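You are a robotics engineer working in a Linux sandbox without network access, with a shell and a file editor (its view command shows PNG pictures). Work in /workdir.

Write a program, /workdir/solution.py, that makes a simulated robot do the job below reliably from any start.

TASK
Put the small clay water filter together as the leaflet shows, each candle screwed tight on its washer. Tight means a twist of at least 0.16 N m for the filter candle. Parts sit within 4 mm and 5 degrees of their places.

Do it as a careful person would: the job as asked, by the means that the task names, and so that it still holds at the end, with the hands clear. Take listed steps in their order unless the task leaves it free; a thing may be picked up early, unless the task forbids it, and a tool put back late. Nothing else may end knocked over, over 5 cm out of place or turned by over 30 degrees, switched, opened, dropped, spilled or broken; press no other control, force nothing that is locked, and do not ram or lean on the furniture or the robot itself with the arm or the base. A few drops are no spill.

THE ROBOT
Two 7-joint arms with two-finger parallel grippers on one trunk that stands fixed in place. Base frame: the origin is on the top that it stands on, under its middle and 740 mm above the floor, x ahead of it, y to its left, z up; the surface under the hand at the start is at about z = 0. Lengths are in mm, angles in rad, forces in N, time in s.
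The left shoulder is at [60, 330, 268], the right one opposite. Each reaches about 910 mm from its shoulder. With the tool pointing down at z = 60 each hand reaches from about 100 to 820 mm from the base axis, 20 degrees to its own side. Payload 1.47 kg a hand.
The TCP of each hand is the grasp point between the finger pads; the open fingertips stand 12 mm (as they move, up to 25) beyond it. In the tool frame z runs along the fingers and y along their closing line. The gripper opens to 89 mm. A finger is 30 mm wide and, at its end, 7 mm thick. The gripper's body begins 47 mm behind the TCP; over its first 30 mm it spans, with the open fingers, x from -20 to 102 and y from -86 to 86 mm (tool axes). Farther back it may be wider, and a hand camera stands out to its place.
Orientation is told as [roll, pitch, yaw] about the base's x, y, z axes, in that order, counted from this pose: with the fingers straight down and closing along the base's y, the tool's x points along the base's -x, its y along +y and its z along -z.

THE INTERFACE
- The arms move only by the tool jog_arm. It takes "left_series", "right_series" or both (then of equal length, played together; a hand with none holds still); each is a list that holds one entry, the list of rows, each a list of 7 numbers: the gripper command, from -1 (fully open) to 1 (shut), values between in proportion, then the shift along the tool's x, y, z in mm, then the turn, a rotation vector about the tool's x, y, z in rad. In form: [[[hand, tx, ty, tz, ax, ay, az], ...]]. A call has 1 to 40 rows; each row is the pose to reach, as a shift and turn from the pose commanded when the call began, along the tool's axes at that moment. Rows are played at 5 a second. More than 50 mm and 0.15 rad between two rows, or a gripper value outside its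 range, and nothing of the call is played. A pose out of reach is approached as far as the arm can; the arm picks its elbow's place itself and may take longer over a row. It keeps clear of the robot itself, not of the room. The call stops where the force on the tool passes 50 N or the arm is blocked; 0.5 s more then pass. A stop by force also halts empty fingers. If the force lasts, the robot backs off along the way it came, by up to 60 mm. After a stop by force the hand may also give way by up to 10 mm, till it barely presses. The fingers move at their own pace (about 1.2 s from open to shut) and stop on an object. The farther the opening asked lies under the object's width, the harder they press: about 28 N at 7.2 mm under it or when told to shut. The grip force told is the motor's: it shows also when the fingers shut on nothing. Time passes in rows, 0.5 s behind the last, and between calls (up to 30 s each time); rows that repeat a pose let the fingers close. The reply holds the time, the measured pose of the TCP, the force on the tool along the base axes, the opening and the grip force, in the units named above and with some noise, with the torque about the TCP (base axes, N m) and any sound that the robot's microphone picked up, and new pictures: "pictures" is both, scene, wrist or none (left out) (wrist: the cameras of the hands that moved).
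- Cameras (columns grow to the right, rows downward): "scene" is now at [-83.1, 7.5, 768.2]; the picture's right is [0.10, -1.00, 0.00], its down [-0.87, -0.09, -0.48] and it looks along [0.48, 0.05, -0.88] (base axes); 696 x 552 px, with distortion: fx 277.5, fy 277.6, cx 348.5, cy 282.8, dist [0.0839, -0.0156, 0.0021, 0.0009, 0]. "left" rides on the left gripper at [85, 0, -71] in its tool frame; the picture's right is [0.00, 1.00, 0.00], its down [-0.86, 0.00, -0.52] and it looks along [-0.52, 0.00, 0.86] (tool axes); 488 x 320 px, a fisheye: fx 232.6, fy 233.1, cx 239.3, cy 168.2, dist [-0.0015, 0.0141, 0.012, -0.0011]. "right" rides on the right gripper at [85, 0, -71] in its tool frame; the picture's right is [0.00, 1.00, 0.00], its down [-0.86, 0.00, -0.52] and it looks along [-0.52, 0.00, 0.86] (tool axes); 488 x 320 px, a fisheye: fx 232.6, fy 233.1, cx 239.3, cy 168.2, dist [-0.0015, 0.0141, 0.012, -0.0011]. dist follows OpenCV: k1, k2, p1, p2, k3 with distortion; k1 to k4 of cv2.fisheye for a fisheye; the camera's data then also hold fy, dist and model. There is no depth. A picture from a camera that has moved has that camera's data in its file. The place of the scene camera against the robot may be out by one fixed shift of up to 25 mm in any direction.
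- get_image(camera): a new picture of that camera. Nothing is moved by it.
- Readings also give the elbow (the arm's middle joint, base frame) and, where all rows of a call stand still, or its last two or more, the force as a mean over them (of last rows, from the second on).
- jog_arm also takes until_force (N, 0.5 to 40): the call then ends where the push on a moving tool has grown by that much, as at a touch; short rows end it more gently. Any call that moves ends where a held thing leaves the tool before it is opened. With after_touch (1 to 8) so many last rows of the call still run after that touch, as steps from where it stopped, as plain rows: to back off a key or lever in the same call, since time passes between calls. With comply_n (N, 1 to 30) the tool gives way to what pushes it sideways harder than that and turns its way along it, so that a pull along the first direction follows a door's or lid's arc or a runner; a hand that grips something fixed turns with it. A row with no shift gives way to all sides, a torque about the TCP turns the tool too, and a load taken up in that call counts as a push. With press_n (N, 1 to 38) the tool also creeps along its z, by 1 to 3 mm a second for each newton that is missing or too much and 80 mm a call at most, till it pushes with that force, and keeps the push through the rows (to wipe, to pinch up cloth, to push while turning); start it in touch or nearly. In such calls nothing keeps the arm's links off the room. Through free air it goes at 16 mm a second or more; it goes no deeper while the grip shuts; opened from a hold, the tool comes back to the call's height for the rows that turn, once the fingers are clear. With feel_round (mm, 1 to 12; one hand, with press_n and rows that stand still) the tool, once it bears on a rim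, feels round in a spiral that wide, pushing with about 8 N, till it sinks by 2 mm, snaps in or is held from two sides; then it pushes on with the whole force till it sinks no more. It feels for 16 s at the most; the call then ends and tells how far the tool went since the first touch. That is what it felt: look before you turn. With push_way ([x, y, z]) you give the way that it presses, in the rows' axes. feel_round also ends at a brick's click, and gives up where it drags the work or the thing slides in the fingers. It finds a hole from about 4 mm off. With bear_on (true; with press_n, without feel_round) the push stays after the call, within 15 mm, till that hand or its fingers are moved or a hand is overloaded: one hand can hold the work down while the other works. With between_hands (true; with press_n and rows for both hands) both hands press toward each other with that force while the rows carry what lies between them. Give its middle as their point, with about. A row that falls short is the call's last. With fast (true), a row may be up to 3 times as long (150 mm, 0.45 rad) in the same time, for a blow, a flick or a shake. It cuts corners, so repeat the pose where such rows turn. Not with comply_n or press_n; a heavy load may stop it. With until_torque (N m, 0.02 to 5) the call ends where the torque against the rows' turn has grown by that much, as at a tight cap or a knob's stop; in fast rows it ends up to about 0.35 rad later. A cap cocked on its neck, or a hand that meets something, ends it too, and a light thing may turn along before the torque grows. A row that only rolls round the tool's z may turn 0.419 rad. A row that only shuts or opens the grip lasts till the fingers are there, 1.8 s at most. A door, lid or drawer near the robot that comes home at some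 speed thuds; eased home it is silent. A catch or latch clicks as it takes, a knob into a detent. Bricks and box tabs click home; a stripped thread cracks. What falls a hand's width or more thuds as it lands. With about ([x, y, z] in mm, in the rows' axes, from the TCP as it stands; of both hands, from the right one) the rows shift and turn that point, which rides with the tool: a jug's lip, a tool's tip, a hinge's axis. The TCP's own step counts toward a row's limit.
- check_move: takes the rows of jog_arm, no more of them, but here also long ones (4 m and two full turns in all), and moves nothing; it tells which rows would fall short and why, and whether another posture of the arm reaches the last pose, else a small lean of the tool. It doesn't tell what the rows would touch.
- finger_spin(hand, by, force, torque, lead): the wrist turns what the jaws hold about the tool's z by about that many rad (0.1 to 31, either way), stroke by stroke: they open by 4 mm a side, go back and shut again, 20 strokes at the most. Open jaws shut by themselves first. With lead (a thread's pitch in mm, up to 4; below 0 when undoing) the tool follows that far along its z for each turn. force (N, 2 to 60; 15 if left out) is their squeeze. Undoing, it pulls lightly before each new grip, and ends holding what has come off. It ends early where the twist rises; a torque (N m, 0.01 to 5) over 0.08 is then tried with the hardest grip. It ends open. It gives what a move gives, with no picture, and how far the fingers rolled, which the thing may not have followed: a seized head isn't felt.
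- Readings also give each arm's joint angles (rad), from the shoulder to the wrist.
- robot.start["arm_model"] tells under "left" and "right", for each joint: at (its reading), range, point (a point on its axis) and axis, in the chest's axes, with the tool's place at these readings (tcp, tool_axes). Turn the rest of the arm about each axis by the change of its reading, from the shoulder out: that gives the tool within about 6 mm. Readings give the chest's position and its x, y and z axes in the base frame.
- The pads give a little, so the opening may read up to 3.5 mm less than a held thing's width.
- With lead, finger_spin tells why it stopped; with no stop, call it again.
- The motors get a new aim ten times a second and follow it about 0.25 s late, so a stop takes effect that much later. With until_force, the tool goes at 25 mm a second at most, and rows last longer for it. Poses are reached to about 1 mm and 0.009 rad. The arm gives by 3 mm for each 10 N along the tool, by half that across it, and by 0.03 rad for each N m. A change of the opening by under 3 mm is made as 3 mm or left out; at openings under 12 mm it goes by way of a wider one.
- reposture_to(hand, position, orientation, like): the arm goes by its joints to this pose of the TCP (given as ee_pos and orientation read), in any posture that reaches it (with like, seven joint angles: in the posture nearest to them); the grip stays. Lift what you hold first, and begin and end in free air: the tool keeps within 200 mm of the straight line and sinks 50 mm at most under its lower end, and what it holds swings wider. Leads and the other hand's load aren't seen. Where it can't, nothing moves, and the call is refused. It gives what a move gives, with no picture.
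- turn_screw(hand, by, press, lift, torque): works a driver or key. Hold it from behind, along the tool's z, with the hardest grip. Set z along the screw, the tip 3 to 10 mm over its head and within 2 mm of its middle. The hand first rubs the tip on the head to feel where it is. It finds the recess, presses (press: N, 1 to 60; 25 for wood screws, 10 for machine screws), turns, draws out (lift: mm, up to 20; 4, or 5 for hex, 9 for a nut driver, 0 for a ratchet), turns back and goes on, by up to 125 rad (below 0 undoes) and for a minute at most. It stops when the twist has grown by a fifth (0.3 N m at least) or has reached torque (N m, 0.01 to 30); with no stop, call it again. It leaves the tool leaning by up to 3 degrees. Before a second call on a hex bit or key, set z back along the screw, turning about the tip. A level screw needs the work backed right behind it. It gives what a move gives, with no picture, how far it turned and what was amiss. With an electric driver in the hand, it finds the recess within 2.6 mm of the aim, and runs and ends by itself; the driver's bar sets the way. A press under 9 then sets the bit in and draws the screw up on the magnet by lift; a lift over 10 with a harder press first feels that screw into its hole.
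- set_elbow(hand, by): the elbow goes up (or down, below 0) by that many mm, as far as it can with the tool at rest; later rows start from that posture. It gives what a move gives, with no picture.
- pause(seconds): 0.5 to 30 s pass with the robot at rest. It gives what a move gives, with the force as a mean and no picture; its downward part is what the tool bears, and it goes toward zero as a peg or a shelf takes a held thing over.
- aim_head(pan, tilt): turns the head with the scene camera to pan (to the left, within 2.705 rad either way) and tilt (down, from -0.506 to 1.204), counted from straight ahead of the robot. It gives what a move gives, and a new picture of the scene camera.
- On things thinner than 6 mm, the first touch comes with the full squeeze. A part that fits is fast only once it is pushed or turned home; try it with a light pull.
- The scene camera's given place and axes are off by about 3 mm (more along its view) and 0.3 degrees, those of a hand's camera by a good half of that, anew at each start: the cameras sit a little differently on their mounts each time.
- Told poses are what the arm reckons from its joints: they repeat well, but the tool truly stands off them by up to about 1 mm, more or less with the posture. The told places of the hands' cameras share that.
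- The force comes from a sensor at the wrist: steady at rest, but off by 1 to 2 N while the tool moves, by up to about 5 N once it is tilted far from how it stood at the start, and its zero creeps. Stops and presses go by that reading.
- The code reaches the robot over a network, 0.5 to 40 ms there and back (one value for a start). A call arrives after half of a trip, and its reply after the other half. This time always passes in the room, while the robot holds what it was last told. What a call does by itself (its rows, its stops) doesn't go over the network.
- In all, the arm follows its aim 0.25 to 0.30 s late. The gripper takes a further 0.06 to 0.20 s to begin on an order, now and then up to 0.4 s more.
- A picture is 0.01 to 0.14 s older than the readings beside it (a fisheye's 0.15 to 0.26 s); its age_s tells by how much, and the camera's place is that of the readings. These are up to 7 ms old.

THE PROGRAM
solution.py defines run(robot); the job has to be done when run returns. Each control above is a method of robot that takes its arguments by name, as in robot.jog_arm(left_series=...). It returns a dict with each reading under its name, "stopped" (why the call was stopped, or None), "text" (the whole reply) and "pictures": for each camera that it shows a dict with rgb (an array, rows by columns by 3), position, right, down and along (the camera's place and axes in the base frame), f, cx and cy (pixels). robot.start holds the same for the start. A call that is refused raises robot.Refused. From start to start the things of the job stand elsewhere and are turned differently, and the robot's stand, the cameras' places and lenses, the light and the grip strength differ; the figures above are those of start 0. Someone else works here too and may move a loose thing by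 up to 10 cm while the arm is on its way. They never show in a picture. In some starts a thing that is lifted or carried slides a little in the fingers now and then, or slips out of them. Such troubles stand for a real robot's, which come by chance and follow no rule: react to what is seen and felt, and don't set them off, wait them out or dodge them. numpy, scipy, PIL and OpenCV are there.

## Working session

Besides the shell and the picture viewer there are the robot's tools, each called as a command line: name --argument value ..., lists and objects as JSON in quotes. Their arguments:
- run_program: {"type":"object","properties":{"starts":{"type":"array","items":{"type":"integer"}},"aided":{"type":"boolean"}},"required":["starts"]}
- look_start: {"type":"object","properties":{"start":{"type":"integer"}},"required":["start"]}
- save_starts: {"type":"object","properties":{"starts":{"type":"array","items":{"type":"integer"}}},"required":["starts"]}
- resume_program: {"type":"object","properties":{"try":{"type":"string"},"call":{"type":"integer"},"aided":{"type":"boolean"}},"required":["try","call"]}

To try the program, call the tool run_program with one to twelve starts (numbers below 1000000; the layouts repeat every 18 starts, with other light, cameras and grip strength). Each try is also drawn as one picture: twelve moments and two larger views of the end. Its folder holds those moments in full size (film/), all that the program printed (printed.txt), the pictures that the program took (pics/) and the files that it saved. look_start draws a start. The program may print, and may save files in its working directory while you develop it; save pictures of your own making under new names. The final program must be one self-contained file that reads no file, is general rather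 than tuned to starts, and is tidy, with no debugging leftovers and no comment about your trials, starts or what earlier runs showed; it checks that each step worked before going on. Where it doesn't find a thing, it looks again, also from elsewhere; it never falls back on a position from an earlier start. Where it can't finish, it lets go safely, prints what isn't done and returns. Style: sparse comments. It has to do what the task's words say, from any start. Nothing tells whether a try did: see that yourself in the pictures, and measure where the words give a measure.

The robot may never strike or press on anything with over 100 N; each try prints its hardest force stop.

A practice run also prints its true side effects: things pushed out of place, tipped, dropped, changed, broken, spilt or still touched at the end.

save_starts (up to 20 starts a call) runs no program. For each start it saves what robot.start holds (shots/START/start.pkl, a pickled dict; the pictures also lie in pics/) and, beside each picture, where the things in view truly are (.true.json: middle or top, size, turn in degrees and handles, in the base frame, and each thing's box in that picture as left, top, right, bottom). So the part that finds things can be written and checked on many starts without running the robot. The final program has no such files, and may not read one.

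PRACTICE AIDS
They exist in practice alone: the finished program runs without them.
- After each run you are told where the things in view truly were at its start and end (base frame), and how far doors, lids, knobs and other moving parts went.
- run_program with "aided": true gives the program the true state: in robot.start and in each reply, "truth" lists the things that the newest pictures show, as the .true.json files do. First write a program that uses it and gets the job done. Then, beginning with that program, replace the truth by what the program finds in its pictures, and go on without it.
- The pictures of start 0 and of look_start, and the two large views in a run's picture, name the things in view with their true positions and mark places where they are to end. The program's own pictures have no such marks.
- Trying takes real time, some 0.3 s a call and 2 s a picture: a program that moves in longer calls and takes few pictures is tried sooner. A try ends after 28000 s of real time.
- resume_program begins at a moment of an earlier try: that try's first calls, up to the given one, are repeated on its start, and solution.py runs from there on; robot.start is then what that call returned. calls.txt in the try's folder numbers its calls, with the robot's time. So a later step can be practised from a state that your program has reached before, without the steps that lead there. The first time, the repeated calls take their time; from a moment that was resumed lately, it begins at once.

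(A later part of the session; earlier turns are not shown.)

```bash
cd /workdir && ls && wc -l src/*.py && cat build.sh && grep -n "def lay_ring" -A75 src/e_steps.py
```

```text
__pycache__
build.sh
dev
lg.sh
pics
runs
sh.sh
shots
solution.py
src
src_bak_039
src_bak_041
src_bak_044
src_bak_046
src_bak_053
src_bak_056
start0
tmp
tw.sh
   362 src/a_geometry.py
   424 src/b_vision.py
   332 src/c_motion.py
   558 src/d_cell.py
   527 src/e_steps.py
  2203 total
#!/bin/bash
# usage: build.sh final | build.sh [LAST [RUN STEP]]
cd /workdir
cat src/a_geometry.py src/b_vision.py src/c_motion.py src/d_cell.py src/e_steps.py > solution.py
if [ "$1" != final ]; then
  if [ -n "$2" ]; then R="('$2',$3)"; else R=None; fi
  printf "\nLAST=${1:-99}; RESUME=$R\n" >> solution.py; cat dev/harness.py >> solution.py; if [ -n "$TWEAK" ]; then cat dev/$TWEAK.py >> solution.py; fi
fi
python -m py_compile solution.py && python -m pyflakes solution.py 2>/dev/null | head
395:    def lay_ring(self):
396-        """Lowers the ring over the candles and lets it go; returns it."""
397-        arm = self.fetch("ring")
398-        ring, plate = arm.held, self.the("plate")
399-        if degrees_between(arm.load.axis, -UP) > 8:
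400-            raise Askew("the ring droops in the fingers")
401-        views = self.observe(arm, plate)
402-        for drop in range(22, 50, 3):
403-            with contextlib.suppress(Blocked):
404-                self.bring(arm, [Thing("ring", plate.at(PLATE_FLOOR + drop))], 115 - drop, spins=fan(72))
405-                break
406-        else:
407-            raise Blocked("no room for the ring")
408-        self.align(arm, Thing("ring", plate.at(PLATE_FLOOR)), drop + 8)
409-        self.measure(plate, views + [self.check_load(arm)])
410-        # The fingers don't fit between the candles and the rim, so the ring is let go with their tips just over the rim.
411-        tips = arm.pose[0][2] - fingertip(arm.width) - plate.at(plate.height)[2]
412-        height = arm.carried.p[2] - plate.at(PLATE_FLOOR)[2] - tips + drop - 19.5
413-        self.align(arm, Thing("ring", plate.at(PLATE_FLOOR)), height, 0.35)
414-        self.let_go(arm)
415-        return ring
416-
417-    def find_ring(self, arm, ring):
418-        """Measures the ring in the plate by its inner edge, as the outer one lies in the rim's shadow."""
419-        plate = self.the("plate")
420-        self.shift(ring, Thing("ring", plate.at(PLATE_FLOOR)))
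421-        views = [self.picture(arm, ring, 25)]
422-        views.append(self.picture(arm, ring, 25, views))
423-        trials = [Thing("ring", plate.at(PLATE_FLOOR + 9), turn(0.115 * way)) for way in heading(fan(6))]
424-        best = 0.0, None
425-        for trial in [ring.copy()] + trials + [Thing("ring", plate.at(plate.height))]:
426-            quality = fit(trial, views, near(trial, 10, 6, 4), self.occluders(ring), within=ring.radius - 5)
427-            best = max(best, (quality, trial), key=lambda pair: pair[0])
428-            if best[0] > 0.85:
429-                break
430-        if best[0] < 0.5:
431-            raise Lost(ring)
432-        self.shift(ring, best[1])
433-        self.disturbed.discard(ring)
434-
435-    def nudge_ring(self, ring):
436-        """Pushes the side of the ring that hangs on the rim inward, with the tips of the shut fingers."""
437-        plate = self.the("plate")
438-        out = unit(flat(-ring.axis if ring.tilt > 3.3 else ring.p - plate.p))
439-        lean, quarter = np.transpose(list(itertools.product((0.0, 0.2, 0.4), range(4))))
440-        leaning = turn(np.cross(UP, out) * lean[:, None])
441-        R = leaning @ down((bearing(out) + quarter * np.pi / 2)[:, None])
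442-        edge = plate.at(plate.height + 2) + out * (plate.radius + 7)
443-        p = edge + leaning @ out * np.where(quarter % 2, 7, 15)[:, None] - R[:, :, 2] * fingertip(0)
444-        for arm in sorted(self.arms, key=lambda a: a.distance(ring)):
445-            with contextlib.suppress(Blocked):
446-                self.use(arm).set_opening(0)
447-                i, q = arm.approach(p, R, 3 * lean + 2 * (quarter != 2), UP * 60 + out * 10, 0)
448-                arm.travel(q)
449-                if arm.line(p[i], R[i], step=5, until_force=4):
450-                    arm.shift(-out * (plate.radius + 7 - ring.radius + 1), step=1, until_force=3)
451-                arm.shift(out * 8)
452-                arm.rise(50)
453-                return
454-
455-    # ---- upper pot and lid
456-
457-    def stack(self, kind, base, height, rise, entry):
458-        """Sets a thing of the kind on the base, whose rim stands entry over the seat."""
459-        arm = self.fetch(kind)
460-        thing, pot, before = arm.held, self.the("lower pot"), base.at(height)
461-        self.observe(arm, base)
462-        guesses_of_axis = [p for p in (base.p, before, pot.p) if norm(flat(p - base.p)) < 3]
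463-        seat = Thing(kind, flat(np.mean(guesses_of_axis, 0)) + UP * base.at(height)[2])
464-        self.bring(arm, [seat], rise)
465-        if rise > entry + 40:
466-            self.align(arm, seat, rise - 5)
467-        self.set_down(arm, seat, entry + 4)
468-        for tries_left in (2, 1, 0):
469-            views = self.inspect(arm, thing)
470-            if not self.measure(thing, views, loosely=True):
```

```bash
cd /workdir && cat src/d_cell.py
```

```text
# ---------------------------------------------------------------- finding, taking and putting down

COUNTS = {"lower pot": 1, "upper pot": 1, "lid": 1, "plate": 1, "ring": 1, "washer": 3, "candle": 3}
RACK_TOP = 19.0

# Where the TCP goes on the thing; then openings: going in, asked for, expected, least while it is held, letting go.
Grip = collections.namedtuple("Grip", "radius height lean opening squeeze width least release")
GRIPS = {
    "plate": Grip(82.0, 39.5, 0.0, 28, 0, 4.5, 1, 24),
    "washer": Grip(0.0, 21.0, 0.0, 48, 31, 33.5, 30, 46),
    "candle": Grip(0.0, 80.0, 0.0, 57, 0, 44, 40.5, 56),
    "ring": Grip(73.8, 20.5, 0.0, 32, 4, 11.5, 3, 22),
    "upper pot": Grip(78.6, 110.0, 0.16, 40, 0, 9.5, 6, 26),
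    "lid": Grip(0.0, 52.0, 0.0, 56, 0, 31.5, 28, 50),
}
CANDLE_BITE = 17.0


def axial_grasps(thing, board):
    """Grasps along a thing's axis, round its middle or across its wall: TCP positions, tool axes and costs."""
    grip, frame = GRIPS[thing.kind], swing(UP, thing.axis) if thing.tilt > 3 else np.eye(3)
    sways = (0, 0.18, -0.18, 0.35, -0.35) if thing.kind == "washer" else (0,)
    around, flip, sway = np.transpose(list(itertools.product(fan(24), (-1, 1) if grip.radius else (1,), sways)))
    out, lift = heading(around + bearing(board.axes[0])), grip.height - thing.height / 2
    square = frame @ turn(np.cross(out, UP) * grip.lean) @ turn((bearing(out) + flip * np.pi / 2)[:, None] * UP) @ FINGERS_DOWN
    R = square @ turn(sway[:, None] * [0, 1, 0])
    p = thing.middle + (out * grip.radius + UP * lift) @ frame.T + lift * (square - R)[:, :, 2] + 20 * sway[:, None] * R[:, :, 0]
    p[:, 2] = np.maximum(p[:, 2], board.level(thing.middle) + fingertip(grip.width) - 2.3)
    # The washers' slat and the ring's sticks run along the board.
    beside_rack = {"washer": np.cos(around), "ring": np.sin(2 * around)}.get(thing.kind, 0 * around)
    return p, R, 12 * np.abs(beside_rack) + 3 * np.abs(sway)


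def candle_grasps(candle):
    """Grasps across a candle; the cheap ones are near its blue end and leave the white end to the other hand."""
    tilt, yaw, flip, height = np.transpose(list(itertools.product(np.radians(np.arange(0.1, 50, 6.2)), fan(24), (1, -1), (30, 45, 62))))
    z = heading(yaw + bearing(candle.axis)) * np.sin(tilt)[:, None] - UP * np.cos(tilt)[:, None]
    y = unit(np.cross(z, candle.axis)) * flip[:, None]
    x, slant = np.cross(y, z), degrees_between(z, -candle.axis)
    height = np.clip(height, np.interp(slant, [0, 35, 70], [69, 55, 25]), np.interp(slant, [110, 145, 180], [66, 35, 22]))
    # The fingertips go this far past the candle's axis without touching what it lies on.
    past = np.minimum(CANDLE_BITE, (21.5 - 32 * np.abs(y[:, 2]) - 14 * np.abs(x[:, 2])) / -z[:, 2])
    p = candle.p + height[:, None] * candle.axis + (past - fingertip(44))[:, None] * z
    cost = np.degrees(tilt) / 15 + 12 * np.abs(y[:, 2]) + 0.5 * (x @ candle.axis < 0) + (CANDLE_BITE - past) / 3
    cost += np.where(passable(height, slant), np.maximum(0, 85 - slant) / 10, 7)
    keep = past > 6
    return p[keep], np.stack([x, y, z], -1)[keep], cost[keep]


def leaning_grasps(washer):
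    """Grasps across the level diameter of a washer that leans."""
    flip, lean, aside = np.transpose(list(itertools.product((0, np.pi), (0, 0.25, -0.25, 0.5, -0.5), (0, 5, -5, 10, -10))))
    R = down((bearing(washer.axis) + flip)[:, None]) @ turn(lean[:, None] * [0, 1, 0])
    p = washer.middle + aside[:, None] * R[:, :, 0] - (fingertip(GRIPS["washer"].width) - 5) * R[:, :, 2]
    return p, R, 4 * np.abs(lean) + np.abs(aside) / 4


def passable(height, slant):
    """Whether a candle gripped at that height, that many degrees off its axis, leaves room for the other hand."""
    return (height < 37) & (slant > 68)


def resting(kind, spot, lean=0.0):
    """The ways that such a thing can rest with its middle over the spot; with a lean, on its edge before it falls flat."""
    upright = Thing(kind, spot)
    if kind != "candle" and lean > 0:
        return [Thing(kind, spot + UP * upright.radius * np.sin(lean), turn(way * lean)) for way in heading(fan(8))]
    if kind != "candle":
        return [upright]
    lying = [Thing(kind, spot + UP * upright.radius - way * upright.height / 2, swing(UP, way)) for way in heading(fan(12))]
    return [upright, Thing(kind, spot + UP * upright.height, FINGERS_DOWN)] + lying


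def leans(kind):
    """The slopes at which to look for such a thing after a fall."""
    return np.radians([0, 22, 45, 68, 90] if kind == "washer" else [0, 10, 20, 30, 45])


def pinch(thing, pose):
    """The middle of where the pads bear on a held thing."""
    grip = GRIPS[thing.kind]
    return pose[0] + pose[1][:, 2] * (fingertip(grip.width) + grip.height - thing.height) / 2


def in_jaws(expected, pose):
    """A prior for a held thing: it may sag and pivot between the pads, but hardly moves otherwise."""
    spot, closing = pinch(expected, pose), pose[1][:, 1]
    local, axis = expected.R.T @ (spot - expected.p), expected.axis.copy()
    ways = np.array([unit(np.cross(closing, UP)), closing, UP])
    play, tilt = ([0.6, 1, 2], 0.09) if expected.kind == "washer" else ([1.2, 1, 4], 0.03)

    def prior(thing):
        return np.r_[ways @ (thing.p + thing.R @ local - spot) / play, (thing.axis - axis) / tilt]
    return prior


class Cell:
    """The robot, what it knows of the things before it, and how it takes and puts down any of them."""

    def __init__(self, robot):
        self.robot, self.reply = robot, robot.start
        self.board = self.leaflet = self.tap = self.screwer = None
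        self.things, self.mounted, self.studs_seen, self.snags, self.vacant = [], [], [], [], []
        self.disturbed = set()
        self.arms = [Arm(self, hand) for hand in HANDS]

    def the(self, kind):
        return next(t for t in self.things if t.kind == kind)

    def loose(self, kind):
        return [t for t in self.things if t.kind == kind and t not in self.mounted]

    def standing(self):
        """Everything that isn't in a hand."""
        found = [t for t in self.things if all(t is not arm.held for arm in self.arms)]
        if self.tap is not None:
            pot = self.the("lower pot")
            found.append(Balls([pot.p + self.tap * r + UP * h for r, h in ((100, 45), (122, 45), (122, 66), (140, 70))], 20))
        return found + [self.leaflet] * bool(self.leaflet)

    def strays(self):
        """The loose things that have been touched or moved since they were last seen from two sides."""
        return [t for t in self.standing() if t in self.disturbed and t not in self.mounted]

    def obstacles(self):
        studs = [Balls([top - UP * d for top in t.studs for d in (4, 11)], 6) for t in self.mounted if t.kind == "plate"]
        return self.standing() + studs + [self.board] * bool(self.board)

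    def occluders(self, thing):
        return [o for o in self.standing() if o is not thing] + [a.carried for a in self.arms if a.held not in (None, thing)]

    def neighbours(self, thing, within):
        """The large loose things near this one, the nearest first."""
        gaps = {o: o.gap(thing.skin()).min() - o.height / 3 for kind in ("upper pot", "lid", "plate") for o in self.loose(kind)}
        return sorted((o for o in gaps if o is not thing and gaps[o] < within), key=gaps.get)

    def below(self, point):
        """Where a thing that falls from the point lands."""
        if self.mounted and norm(flat(point - self.the("plate").p)) < self.the("plate").radius:
            return flat(point) + UP * self.the("plate").at(PLATE_FLOOR)[2]
        return flat(point) + UP * self.board.level(point)

    def nearer(self, thing):
        return min(self.arms, key=lambda arm: arm.distance(thing))

    def use(self, arm):
        arm.other.park()
        return arm

    # ---- looking

    def sites(self, kind, centre, radius, astray=True):
        """Grids of the points, within the radius of the centre, that such a thing may rest on."""
        cells = grid(centre, radius, {"ring": 3, "washer": 3, "candle": 5}.get(kind, 7))
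        cells = cells[self.board.inset(cells) > -260]
        levels = {RACK_TOP - 2 if kind in ("washer", "ring") else BOARD_TOP}
        if astray or kind == "candle":
            levels |= {0.0, BOARD_TOP}
        sites = [cells + UP * level for level in levels]
        if astray and self.mounted:
            plate = self.the("plate")
            sites.append(cells[norm(flat(cells - plate.p), axis=1) < plate.radius + 15] + UP * plate.at(PLATE_FLOOR)[2])
        return sites

    def sweep(self, stations, distance=430):
        """Pictures of these places on and round the board, each by the nearer arm."""
        views = []
        for arm in self.arms[::-1]:
            for spot in stations:
                if norm(arm.chain.shoulder - spot) < 60 + min(norm(a.chain.shoulder - spot) for a in self.arms):
                    with contextlib.suppress(Blocked):
                        views.append(self.use(arm).view(spot + 60 * heading(fan(4)), distance))
        return views

    def find_missing(self, views, kinds):
        for kind in kinds:
            missing = COUNTS[kind] - sum(t.kind == kind for t in self.things)
            if missing:
                known = self.standing() + [arm.chain.pedestal for arm in self.arms]
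                sites = self.sites(kind, self.board.centre, 800, astray=bool(self.vacant))
                found = detect(kind, missing, views, sites, known, self.vacant)
                self.things += found
                self.disturbed.update(found if self.vacant else ())

    def lacks(self, kinds):
        return [kind for kind in kinds if sum(t.kind == kind for t in self.things) < COUNTS[kind]]

    def hunt(self, kinds):
        """Looks all over the board and round it till nothing of these kinds is missing."""
        for across, distance in ((0, 430), (-170, 340), (170, 340), (-280, 400), (280, 400)):
            if self.lacks(kinds):
                stations = [self.board.point(along, across) for along in range(-440, 600, 200)]
                self.find_missing(self.sweep(stations, distance), kinds)
        if self.lacks(kinds):
            raise Failed(f"can't find the {self.lacks(kinds)[0]}")

    def survey(self):
        for arm in self.arms:
            arm.park()
        views = [View(self.robot.get_image(camera="scene")["pictures"]["scene"])]
        for pan in (0.5, -0.5, None):
            self.board = find_board(views)
            if self.board or pan is None:
                break
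            views.append(View(self.robot.aim_head(pan=pan, tilt=1.0)["pictures"]["scene"]))
        if not self.board:
            raise Failed("can't find the board")
        self.leaflet = find_leaflet(views, self.board)
        views = self.sweep([self.board.point(along, 0) for along in (-330, -110, 110, 330, 520)])
        self.board = find_board(views) or self.board
        self.leaflet = find_leaflet(views, self.board) or self.leaflet
        large = ["lower pot", "upper pot", "lid", "plate"]
        self.find_missing(views, large)
        self.hunt(large)
        self.locate_tap(views)
        for arm in self.arms[::-1]:
            thing = max(self.the("plate"), self.the("lid"), key=lambda t: t.p[1] * arm.chain.shoulder[1])
            self.observe(self.use(arm), thing)
            self.calibrate(arm, thing, self.board.level(thing.p))
        for thing in self.things:
            self.measure(thing, [v for v in views if norm(v.camera()[0] - thing.middle) < 560], loosely=True)
        self.find_missing(views, COUNTS)
        for thing in self.things:
            self.settle(thing)

    def locate_tap(self, views):
        pot, extra = self.the("lower pot"), []
        self.tap = find_tap(pot, views)
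        while self.tap is None:
            if len(extra) == 3:
                raise Failed("can't find the tap")
            extra.append(self.use(self.nearer(pot)).view(pot.middle + 150 * heading(fan(8)), 380, 25, extra))
            self.tap = find_tap(pot, extra[-1:])

    def settle(self, thing):
        """Takes a thing that seems to rest nearly flat on what is under it, or on its rack, to do so exactly."""
        levels = np.array([self.below(thing.middle)[2]] + [RACK_TOP] * (thing.kind in ("washer", "ring")))
        lying = abs(thing.axis[2]) < 0.7
        axis = unit(flat(thing.axis)) if lying else UP * np.sign(thing.axis[2])
        errors = thing.middle[2] - levels - (thing.radius if lying else thing.height / 2)
        error = errors[np.abs(errors).argmin()]
        if abs(error) < 4 and degrees_between(axis, thing.axis) < (2.5 if lying else 12 if thing.kind == "washer" else 5):
            thing.p, thing.R = thing.middle - UP * error - axis * thing.height / 2, swing(thing.axis, axis) @ thing.R

    def calibrate(self, arm, thing, level):
        """Finds how the hand's camera truly sits, from pictures all round a thing that lies flat at that level."""
        facing, before = bearing(thing.p - arm.chain.shoulder) + np.pi, arm.mount
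        views = [arm.view(thing.skin(), distance, slant, (), self.occluders(thing), facing + way + np.array([-0.25, 0, 0.25]))
                 for way, distance, slant in ((2.3, 200, 25), (0.8, 300, 15), (-0.8, 200, 25), (-2.3, 300, 15))]
        trial = Thing(thing.kind, flat(thing.p) + UP * level, turn(UP * bearing(thing.R[:, 0])))
        prior = near(trial, 30, 0.5, 0.3)
        if self.match(trial, thing, views, prior, calibrate=True) < 0.75:
            arm.mount = before
            raise Failed(f"can't check the {arm.hand} camera on the {thing.kind}")
        self.shift(thing, trial)

    def match(self, trial, thing, views, prior, calibrate=False):
        """Fits a copy of the thing to the views."""
        occluders = self.occluders(thing)
        if thing.kind != "plate":
            return fit(trial, views, prior, occluders, (16, 9, 5, 3, 2), calibrate=calibrate)
        free = [i for i, stud in enumerate(thing.studs) if all(t.gap(stud) > 0 for t in self.mounted if t.kind == "candle")]
        quality, self.studs_seen = fit_plate(trial, views, prior, occluders, free, calibrate)
        return quality

    def measure(self, thing, views, loosely=False, least=0.6):
        """Updates the thing from the views; tells whether they show it about where it was."""
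        trial = thing.copy()
        prior = roughly_at(thing, 6, 3) if loosely else near(thing, 30, 0.7, 0.4)
        if not views or self.match(trial, thing, views, prior) < least or likeness(trial, views, self.occluders(thing)) < 0.4:
            return False
        if thing in self.mounted:
            trial = Thing(thing.kind, flat(trial.middle) + UP * thing.p[2], turn(UP * bearing(trial.R[:, 0])))
        self.shift(thing, trial)
        if loosely and len(views) > 1:
            self.disturbed.discard(thing)
        return True

    def confirm(self, thing, views):
        return self.measure(thing, views) or self.measure(thing, views, loosely=True)

    def shift(self, thing, to):
        """Takes note of a thing's new pose; what is mounted on the plate goes with it."""
        for rider in self.mounted if thing.kind == "plate" else ():
            if rider.radius < 30:
                moved = rider.seen_from((thing.p, thing.R)).carried_to((to.p, to.R))
                rider.p, rider.R = moved.p, moved.R
        thing.p, thing.R = to.p.copy(), to.R.copy()

    def picture(self, arm, thing, slant=0.0, unlike=()):
        return arm.view(thing.skin(), 165 + 1.1 * thing.radius, slant, unlike, self.occluders(thing))

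    def close_up(self, arm, thing):
        """Views that show the thing about where it was, or None; it takes two to tell the height of a stray."""
        if thing not in self.strays():
            views = [self.picture(arm, thing)]
            return views if self.confirm(thing, views) else None
        views = [self.picture(arm, thing, 20)]
        views.append(self.picture(arm, thing, 20, views))
        if not self.measure(thing, views, loosely=True, least=0.75):
            sites = self.sites(thing.kind, thing.middle, 40 + thing.radius)
            for found in detect(thing.kind, 1, views, sites, self.occluders(thing), (), leans(thing.kind)):
                self.shift(thing, found)
            if not self.measure(thing, views, loosely=True):
                return None
        self.settle(thing)
        return views

    def observe(self, arm, thing):
        """Looks at the thing, and for it if it isn't where it was; returns the views that show it."""
        views = self.close_up(arm, thing)
        if views:
            return views
        self.disturbed.add(thing)
        wide = [arm.view(thing.middle + 90 * heading(fan(6)), 340)]
        wide.append(arm.view(thing.middle + 90 * heading(fan(6)), 340, 20, wide))
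        sites = self.sites(thing.kind, thing.middle, 220)
        for slopes in ((0.0,), leans(thing.kind)):
            for found in detect(thing.kind, 1, wide, sites, self.occluders(thing), (), slopes):
                self.shift(thing, found)
                views = self.close_up(arm, thing)
                if views:
                    return views
        raise Lost(thing)

    def check_round(self, thing, view):
        """Takes note if the view shows that something near the thing has been moved."""
        for other in self.neighbours(thing, 140):
            occluders, trial = self.occluders(other), other.copy()
            if visible(view, other.skin(), occluders).mean() < 0.4:
                continue
            if fit(trial, [view], near(other, 30, 0.7, 0.4), occluders) > 0.6:
                found = [trial]
            else:
                found = detect(other.kind, 1, [view], [grid(other.middle, 130, 7) + UP * self.board.level(other.p)], occluders)
            if found and norm(found[0].middle - other.middle) > 6:
                self.shift(other, Thing(other.kind, found[0].p, swing(other.axis, found[0].axis) @ other.R))

    def check_load(self, arm, needed=True):
        """Measures how the thing lies in the hand; returns the view."""
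        view, thing = arm.look(), arm.held
        self.check_grip(arm)
        pivot, R = pinch(thing, arm.pose), arm.pose[1]
        taken = arm.taken.carried_to(arm.pose).seen_from((pivot, R))
        slides = [(0, 0, 0), (0, 8, 0), (0, 0, 0.25), (0, 0, -0.25), (8, 0, 0), (-8, 0, 0), (0, 15, 0), (0, 0, 0.55), (0, 0, -0.55)]
        across = thing.kind == "candle" and abs(taken.axis[2]) < 0.9
        slides += [(0, 13, side * pitch) for pitch in (0.55, 0.9, 1.3) for side in (1, -1) if across]
        best, good = (0.0, None), 0.6 if across or thing.radius > 30 else 0.48
        for x, z, pitch in slides:
            trial = taken.carried_to((pivot + R @ [x, 0, z], R @ turn([0, pitch, 0])))
            for _ in range(2):
                before = trial.middle
                quality = fit(trial, [view], in_jaws(trial, arm.pose), self.occluders(thing), (14, 8, 5, 3, 2))
                if thing.radius < 30 or norm(trial.middle - before) < 4:
                    break
            if quality > best[0] + 0.15:
                best = quality, trial
            if best[0] > good:
                break
        if best[0] > 0.75 * good:
            arm.load = best[1].seen_from(arm.pose)
        elif needed:
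            raise Askew(f"can't make out the {thing.kind} in the hand")
        return view

    def check_grip(self, arm):
        if not arm.held or arm.grips(GRIPS[arm.held.kind].least):
            return
        thing, last = arm.held, arm.carried
        self.shift(thing, max(resting(thing.kind, self.below(last.middle)), key=lambda rest: rest.axis @ last.axis))
        arm.hold(None)
        raise Failed(f"the {thing.kind} slipped out of the hand")

    def check_hang(self, arm):
        """Checks the grip on the way; a ring that droops rolls between the pads, which changes their opening."""
        self.check_grip(arm)
        if not arm.held or arm.held.kind != "ring" or -1.5 < arm.width - arm.shut_to < 0.5:
            return
        pivot = pinch(arm.held, (np.zeros(3), np.eye(3)))
        level = arm.taken.seen_from((pivot, np.eye(3)))
        droop = np.interp(arm.width, [5, 9.8, 12.4], [1.57, 1.05, 0.5]) - np.radians(degrees_between(level.axis, -UP))
        arm.load = arm.taken = level.carried_to((pivot, turn([droop * np.sign(level.p[1]), 0, 0])))
        arm.shut_to = arm.width
        raise Askew("the ring droops in the fingers")

    # ---- handling

    def plan_grasp(self, arm, thing):
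        """The best free grasp, with the posture to approach it from and the opening."""
        if thing.tilt > 25 and thing.kind in ("candle", "washer"):
            p, R, cost = candle_grasps(thing) if thing.kind == "candle" else leaning_grasps(thing)
        elif thing.tilt < 40:
            p, R, cost = axial_grasps(thing, self.board)
        else:
            raise Failed(f"the {thing.kind} has fallen over")
        grip = GRIPS[thing.kind]
        for opening in (grip.opening, (grip.opening + grip.width) / 2):
            with contextlib.suppress(Blocked):
                i, q = arm.approach(p, R, cost, -75 * R[:, :, 2], opening)
                return p[i], R[i], q, opening
        raise Blocked(f"the {arm.hand} hand can't get at the {thing.kind}")

    def pick(self, arm, thing):
        arm.set_opening(self.plan_grasp(arm, thing)[3])
        views = self.observe(arm, thing)
        for _ in range(3):
            self.check_round(thing, views[-1])
            p, R, q, opening = self.plan_grasp(arm, thing)
            arm.set_opening(opening)
            arm.travel(q)
            planned = thing.copy()
            views.append(arm.look())
            self.check_round(thing, views[-1])
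            if not self.confirm(thing, views):
                views = self.observe(arm, thing)
            elif norm(thing.middle - planned.middle) < 5 and degrees_between(thing.axis, planned.axis) < 5:
                break
        else:
            raise Failed(f"the {thing.kind} won't stay put")
        self.settle(thing)
        correction = swing(planned.axis, thing.axis)
        p, R = thing.middle + correction @ (p - planned.middle), correction @ R
        arm.line(p - 45 * R[:, 2], R, settle=0)
        self.grasp(arm, thing, p, R)
        arm.hold(thing)
        arm.ease_out()
        arm.rise()
        self.check_hang(arm)

    def grasp(self, arm, thing, p, R):
        """Goes the last way to the thing and shuts on it."""
        grip, opening = GRIPS[thing.kind], arm.opening
        self.disturbed.add(thing)
        arrived = arm.line(p, R, step=5, until_force=4)
        if arrived and norm(p - arm.pose[0]) > 1.5:
            arrived = arm.shift(p - arm.pose[0], step=2, until_force=4)
        if not arrived:
            short = norm(arm.pose[0] - p)
            if short >= 5:
                arm.shift(-R[:, 2] * 50)
                raise Failed(f"the hand met something on its way to the {thing.kind}")
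        arm.set_opening(grip.squeeze)
        if not arm.grips(grip.width - 3.5) or arm.width > grip.width + 3.5:
            arm.set_opening(opening)
            arm.shift(-50 * R[:, 2])
            raise Failed(f"the grasp missed the {thing.kind}")

    def hand_over(self, giver):
        """Passes a candle to the other hand, which takes it by its white end; returns that arm."""
        taker, candle, wide = self.use(giver).other, giver.held, 66
        axis = unit(UP + unit(taker.chain.shoulder - giver.chain.shoulder))
        spots = [Thing("candle", (x, y, 270), swing(UP, axis)) for x in (360, 440) for y in (-40, 40)]
        p, R, _ = self.holding(giver, spots, fan(24))
        giver.go(p, R, degrees_between(R[:, :, 2], -UP) / 10)
        self.check_load(giver, needed=False)
        taker.set_opening(wide)
        p, R, cost = axial_grasps(giver.carried, self.board)
        i, q = taker.approach(p, R, cost + 2 * (1 - np.abs(R[:, :, 1] @ giver.pose[1][:, 1])), -60 * R[:, :, 2], wide)
        taker.travel(q)
        self.grasp(taker, candle, p[i], R[i])
        taker.hold(candle, giver.carried)
        giver.hold(None)
        giver.set_opening(wide)
        giver.shift(-60 * giver.aim[1][:, 2], step=15)
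        self.check_grip(taker)
        return self.use(taker)

    @staticmethod
    def holding(arm, seats, spins):
        """The tool poses that put the load in each of the seats, turned about its axis by each of the spins."""
        index = np.repeat(np.arange(len(seats)), len(spins))
        R = np.vstack([seat.R @ turn(spins[:, None] * UP) @ arm.load.R.T for seat in seats])
        return np.array([seat.p for seat in seats])[index] - R @ arm.load.p, R, index

    def hover(self, arm, seats, rise, spins=fan(24), cost=0.0, q_cost=None):
        """Carries the load to that high over the best of the seats, ready to go down; returns that seat."""
        p, R, index = self.holding(arm, seats, spins)
        lean = degrees_between(R[:, :, 2], -UP)
        keep = np.flatnonzero(lean < lean.min() + 25)
        cost = np.broadcast_to(cost, len(seats))[index] + lean / 15
        lift = UP * (3 + arm.protrusion(R[keep])[:, None])
        i, q = arm.approach(p[keep] + lift, R[keep], cost[keep], UP * rise - lift, GRIPS[arm.load.kind].release, q_cost)
        arm.travel(q)
        return seats[index[keep[i]]]

    def bring(self, arm, seats, rise, needed=True, **options):
        """Hovers over the best of the seats with the load checked; returns that seat and the view."""
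        for _ in range(2):
            seat, before = self.hover(arm, seats, rise, **options), arm.load.axis.copy()
            view = self.check_load(arm, needed)
            if degrees_between(before, arm.load.axis) < 12:
                return seat, view
        raise Askew(f"the {seat.kind} swings in the fingers")

    def align(self, arm, seat, height, tolerance=0.6):
        """Holds the load that high over the seat, with their axes alike."""
        R = swing(arm.carried.axis, seat.axis) @ arm.pose[1]
        if not arm.line(seat.p + UP * height - R @ arm.load.p, R, step=5, until_force=5):
            arm.shift(UP * 10)
            raise Failed(f"the {seat.kind} met something on its way down")
        arm.trim(arm.load.p, seat.p, tolerance)

    def lower(self, arm, seat, enough, forces=(3, 3), beyond=3.0):
        """Lowers the load till it bears; tells whether it is then less than enough over the seat."""
        for force in forces:
            arm.shift(UP * (seat.p[2] - beyond - arm.carried.p[2]), step=1 if force < 3 else 2, until_force=force)
            self.check_grip(arm)
            if arm.carried.p[2] - seat.p[2] < enough:
                return True
        return False

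    def let_go(self, arm, back=45):
        thing = arm.held
        self.shift(thing, arm.carried)
        arm.hold(None)
        arm.set_opening(GRIPS[thing.kind].release)
        arm.shift(-back * arm.aim[1][:, 2], step=15)
        if arm.room(arm.q)[0] < 15:
            arm.rise(0)

    def set_aside(self, arm, away_from=None):
        """Puts the load down on a free part of the board."""
        thing = arm.held
        reach = max(thing.radius, thing.height / 2)
        spots = grid(self.board.centre, 460, 15) + UP * BOARD_TOP
        gap, far = self.elbow_room(spots) - reach, [norm(flat(spots - a.chain.shoulder), axis=1) for a in self.arms]
        cost = np.maximum(0, 50 - gap) / 10 + np.maximum(0, np.abs(np.subtract(far, 430)) - 120).sum(0) / 40
        cost += np.maximum(0, 70 - self.board.inset(spots)) / 20
        if away_from:
            cost += np.maximum(0, 150 + reach - away_from.gap(spots)) / 8
        best = peaks(spots, np.where((gap > 8) & (self.board.inset(spots) > reach), 100 - cost, 0), 40, 12)
        if not best:
            raise Blocked(f"no room to put the {thing.kind} down")
        lean = np.radians(degrees_between(arm.load.axis, -UP) - 35)
        seats, costs = zip(*[(seat, cost[i]) for i in best for seat in resting(thing.kind, spots[i], lean)])
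        try:
            seat = self.bring(arm, seats, 60, needed=False, cost=costs)[0]
        except (Blocked, Askew):
            arm.load = arm.taken.copy()
            seat = self.hover(arm, seats, 60, cost=costs)
        self.align(arm, seat, 55, 3)
        # If it bears too early at a second place as well, it hangs lower in the fingers than it seems to.
        if not self.lower(arm, seat, 9 + arm.protrusion(arm.aim[1]), beyond=25) and not arm.snagged:
            self.snags.append(flat(seat.middle) + UP * BOARD_TOP)
            arm.snagged = True
            arm.shift(UP * 20)
            raise Askew(f"the {thing.kind} came down on something")
        self.let_go(arm, 60)
        self.shift(thing, seat if lean <= 0 or thing.kind == "candle" else Thing(thing.kind, flat(seat.p) + UP * BOARD_TOP))

    def elbow_room(self, spots):
        """How far places on the board are from other things, and from the room that a hand needs at a washer."""
        gaps = [o.gap(spots + UP * h) for o in self.standing() for h in (10, 50, 90)]
        gaps += [norm(flat(spots - t.p), axis=-1) - (50 if t.kind == "washer" else t.radius)
                 for t in self.standing() if isinstance(t, Thing)]
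        return np.min(gaps + [norm(spots - snag, axis=-1) for snag in self.snags], 0)
```

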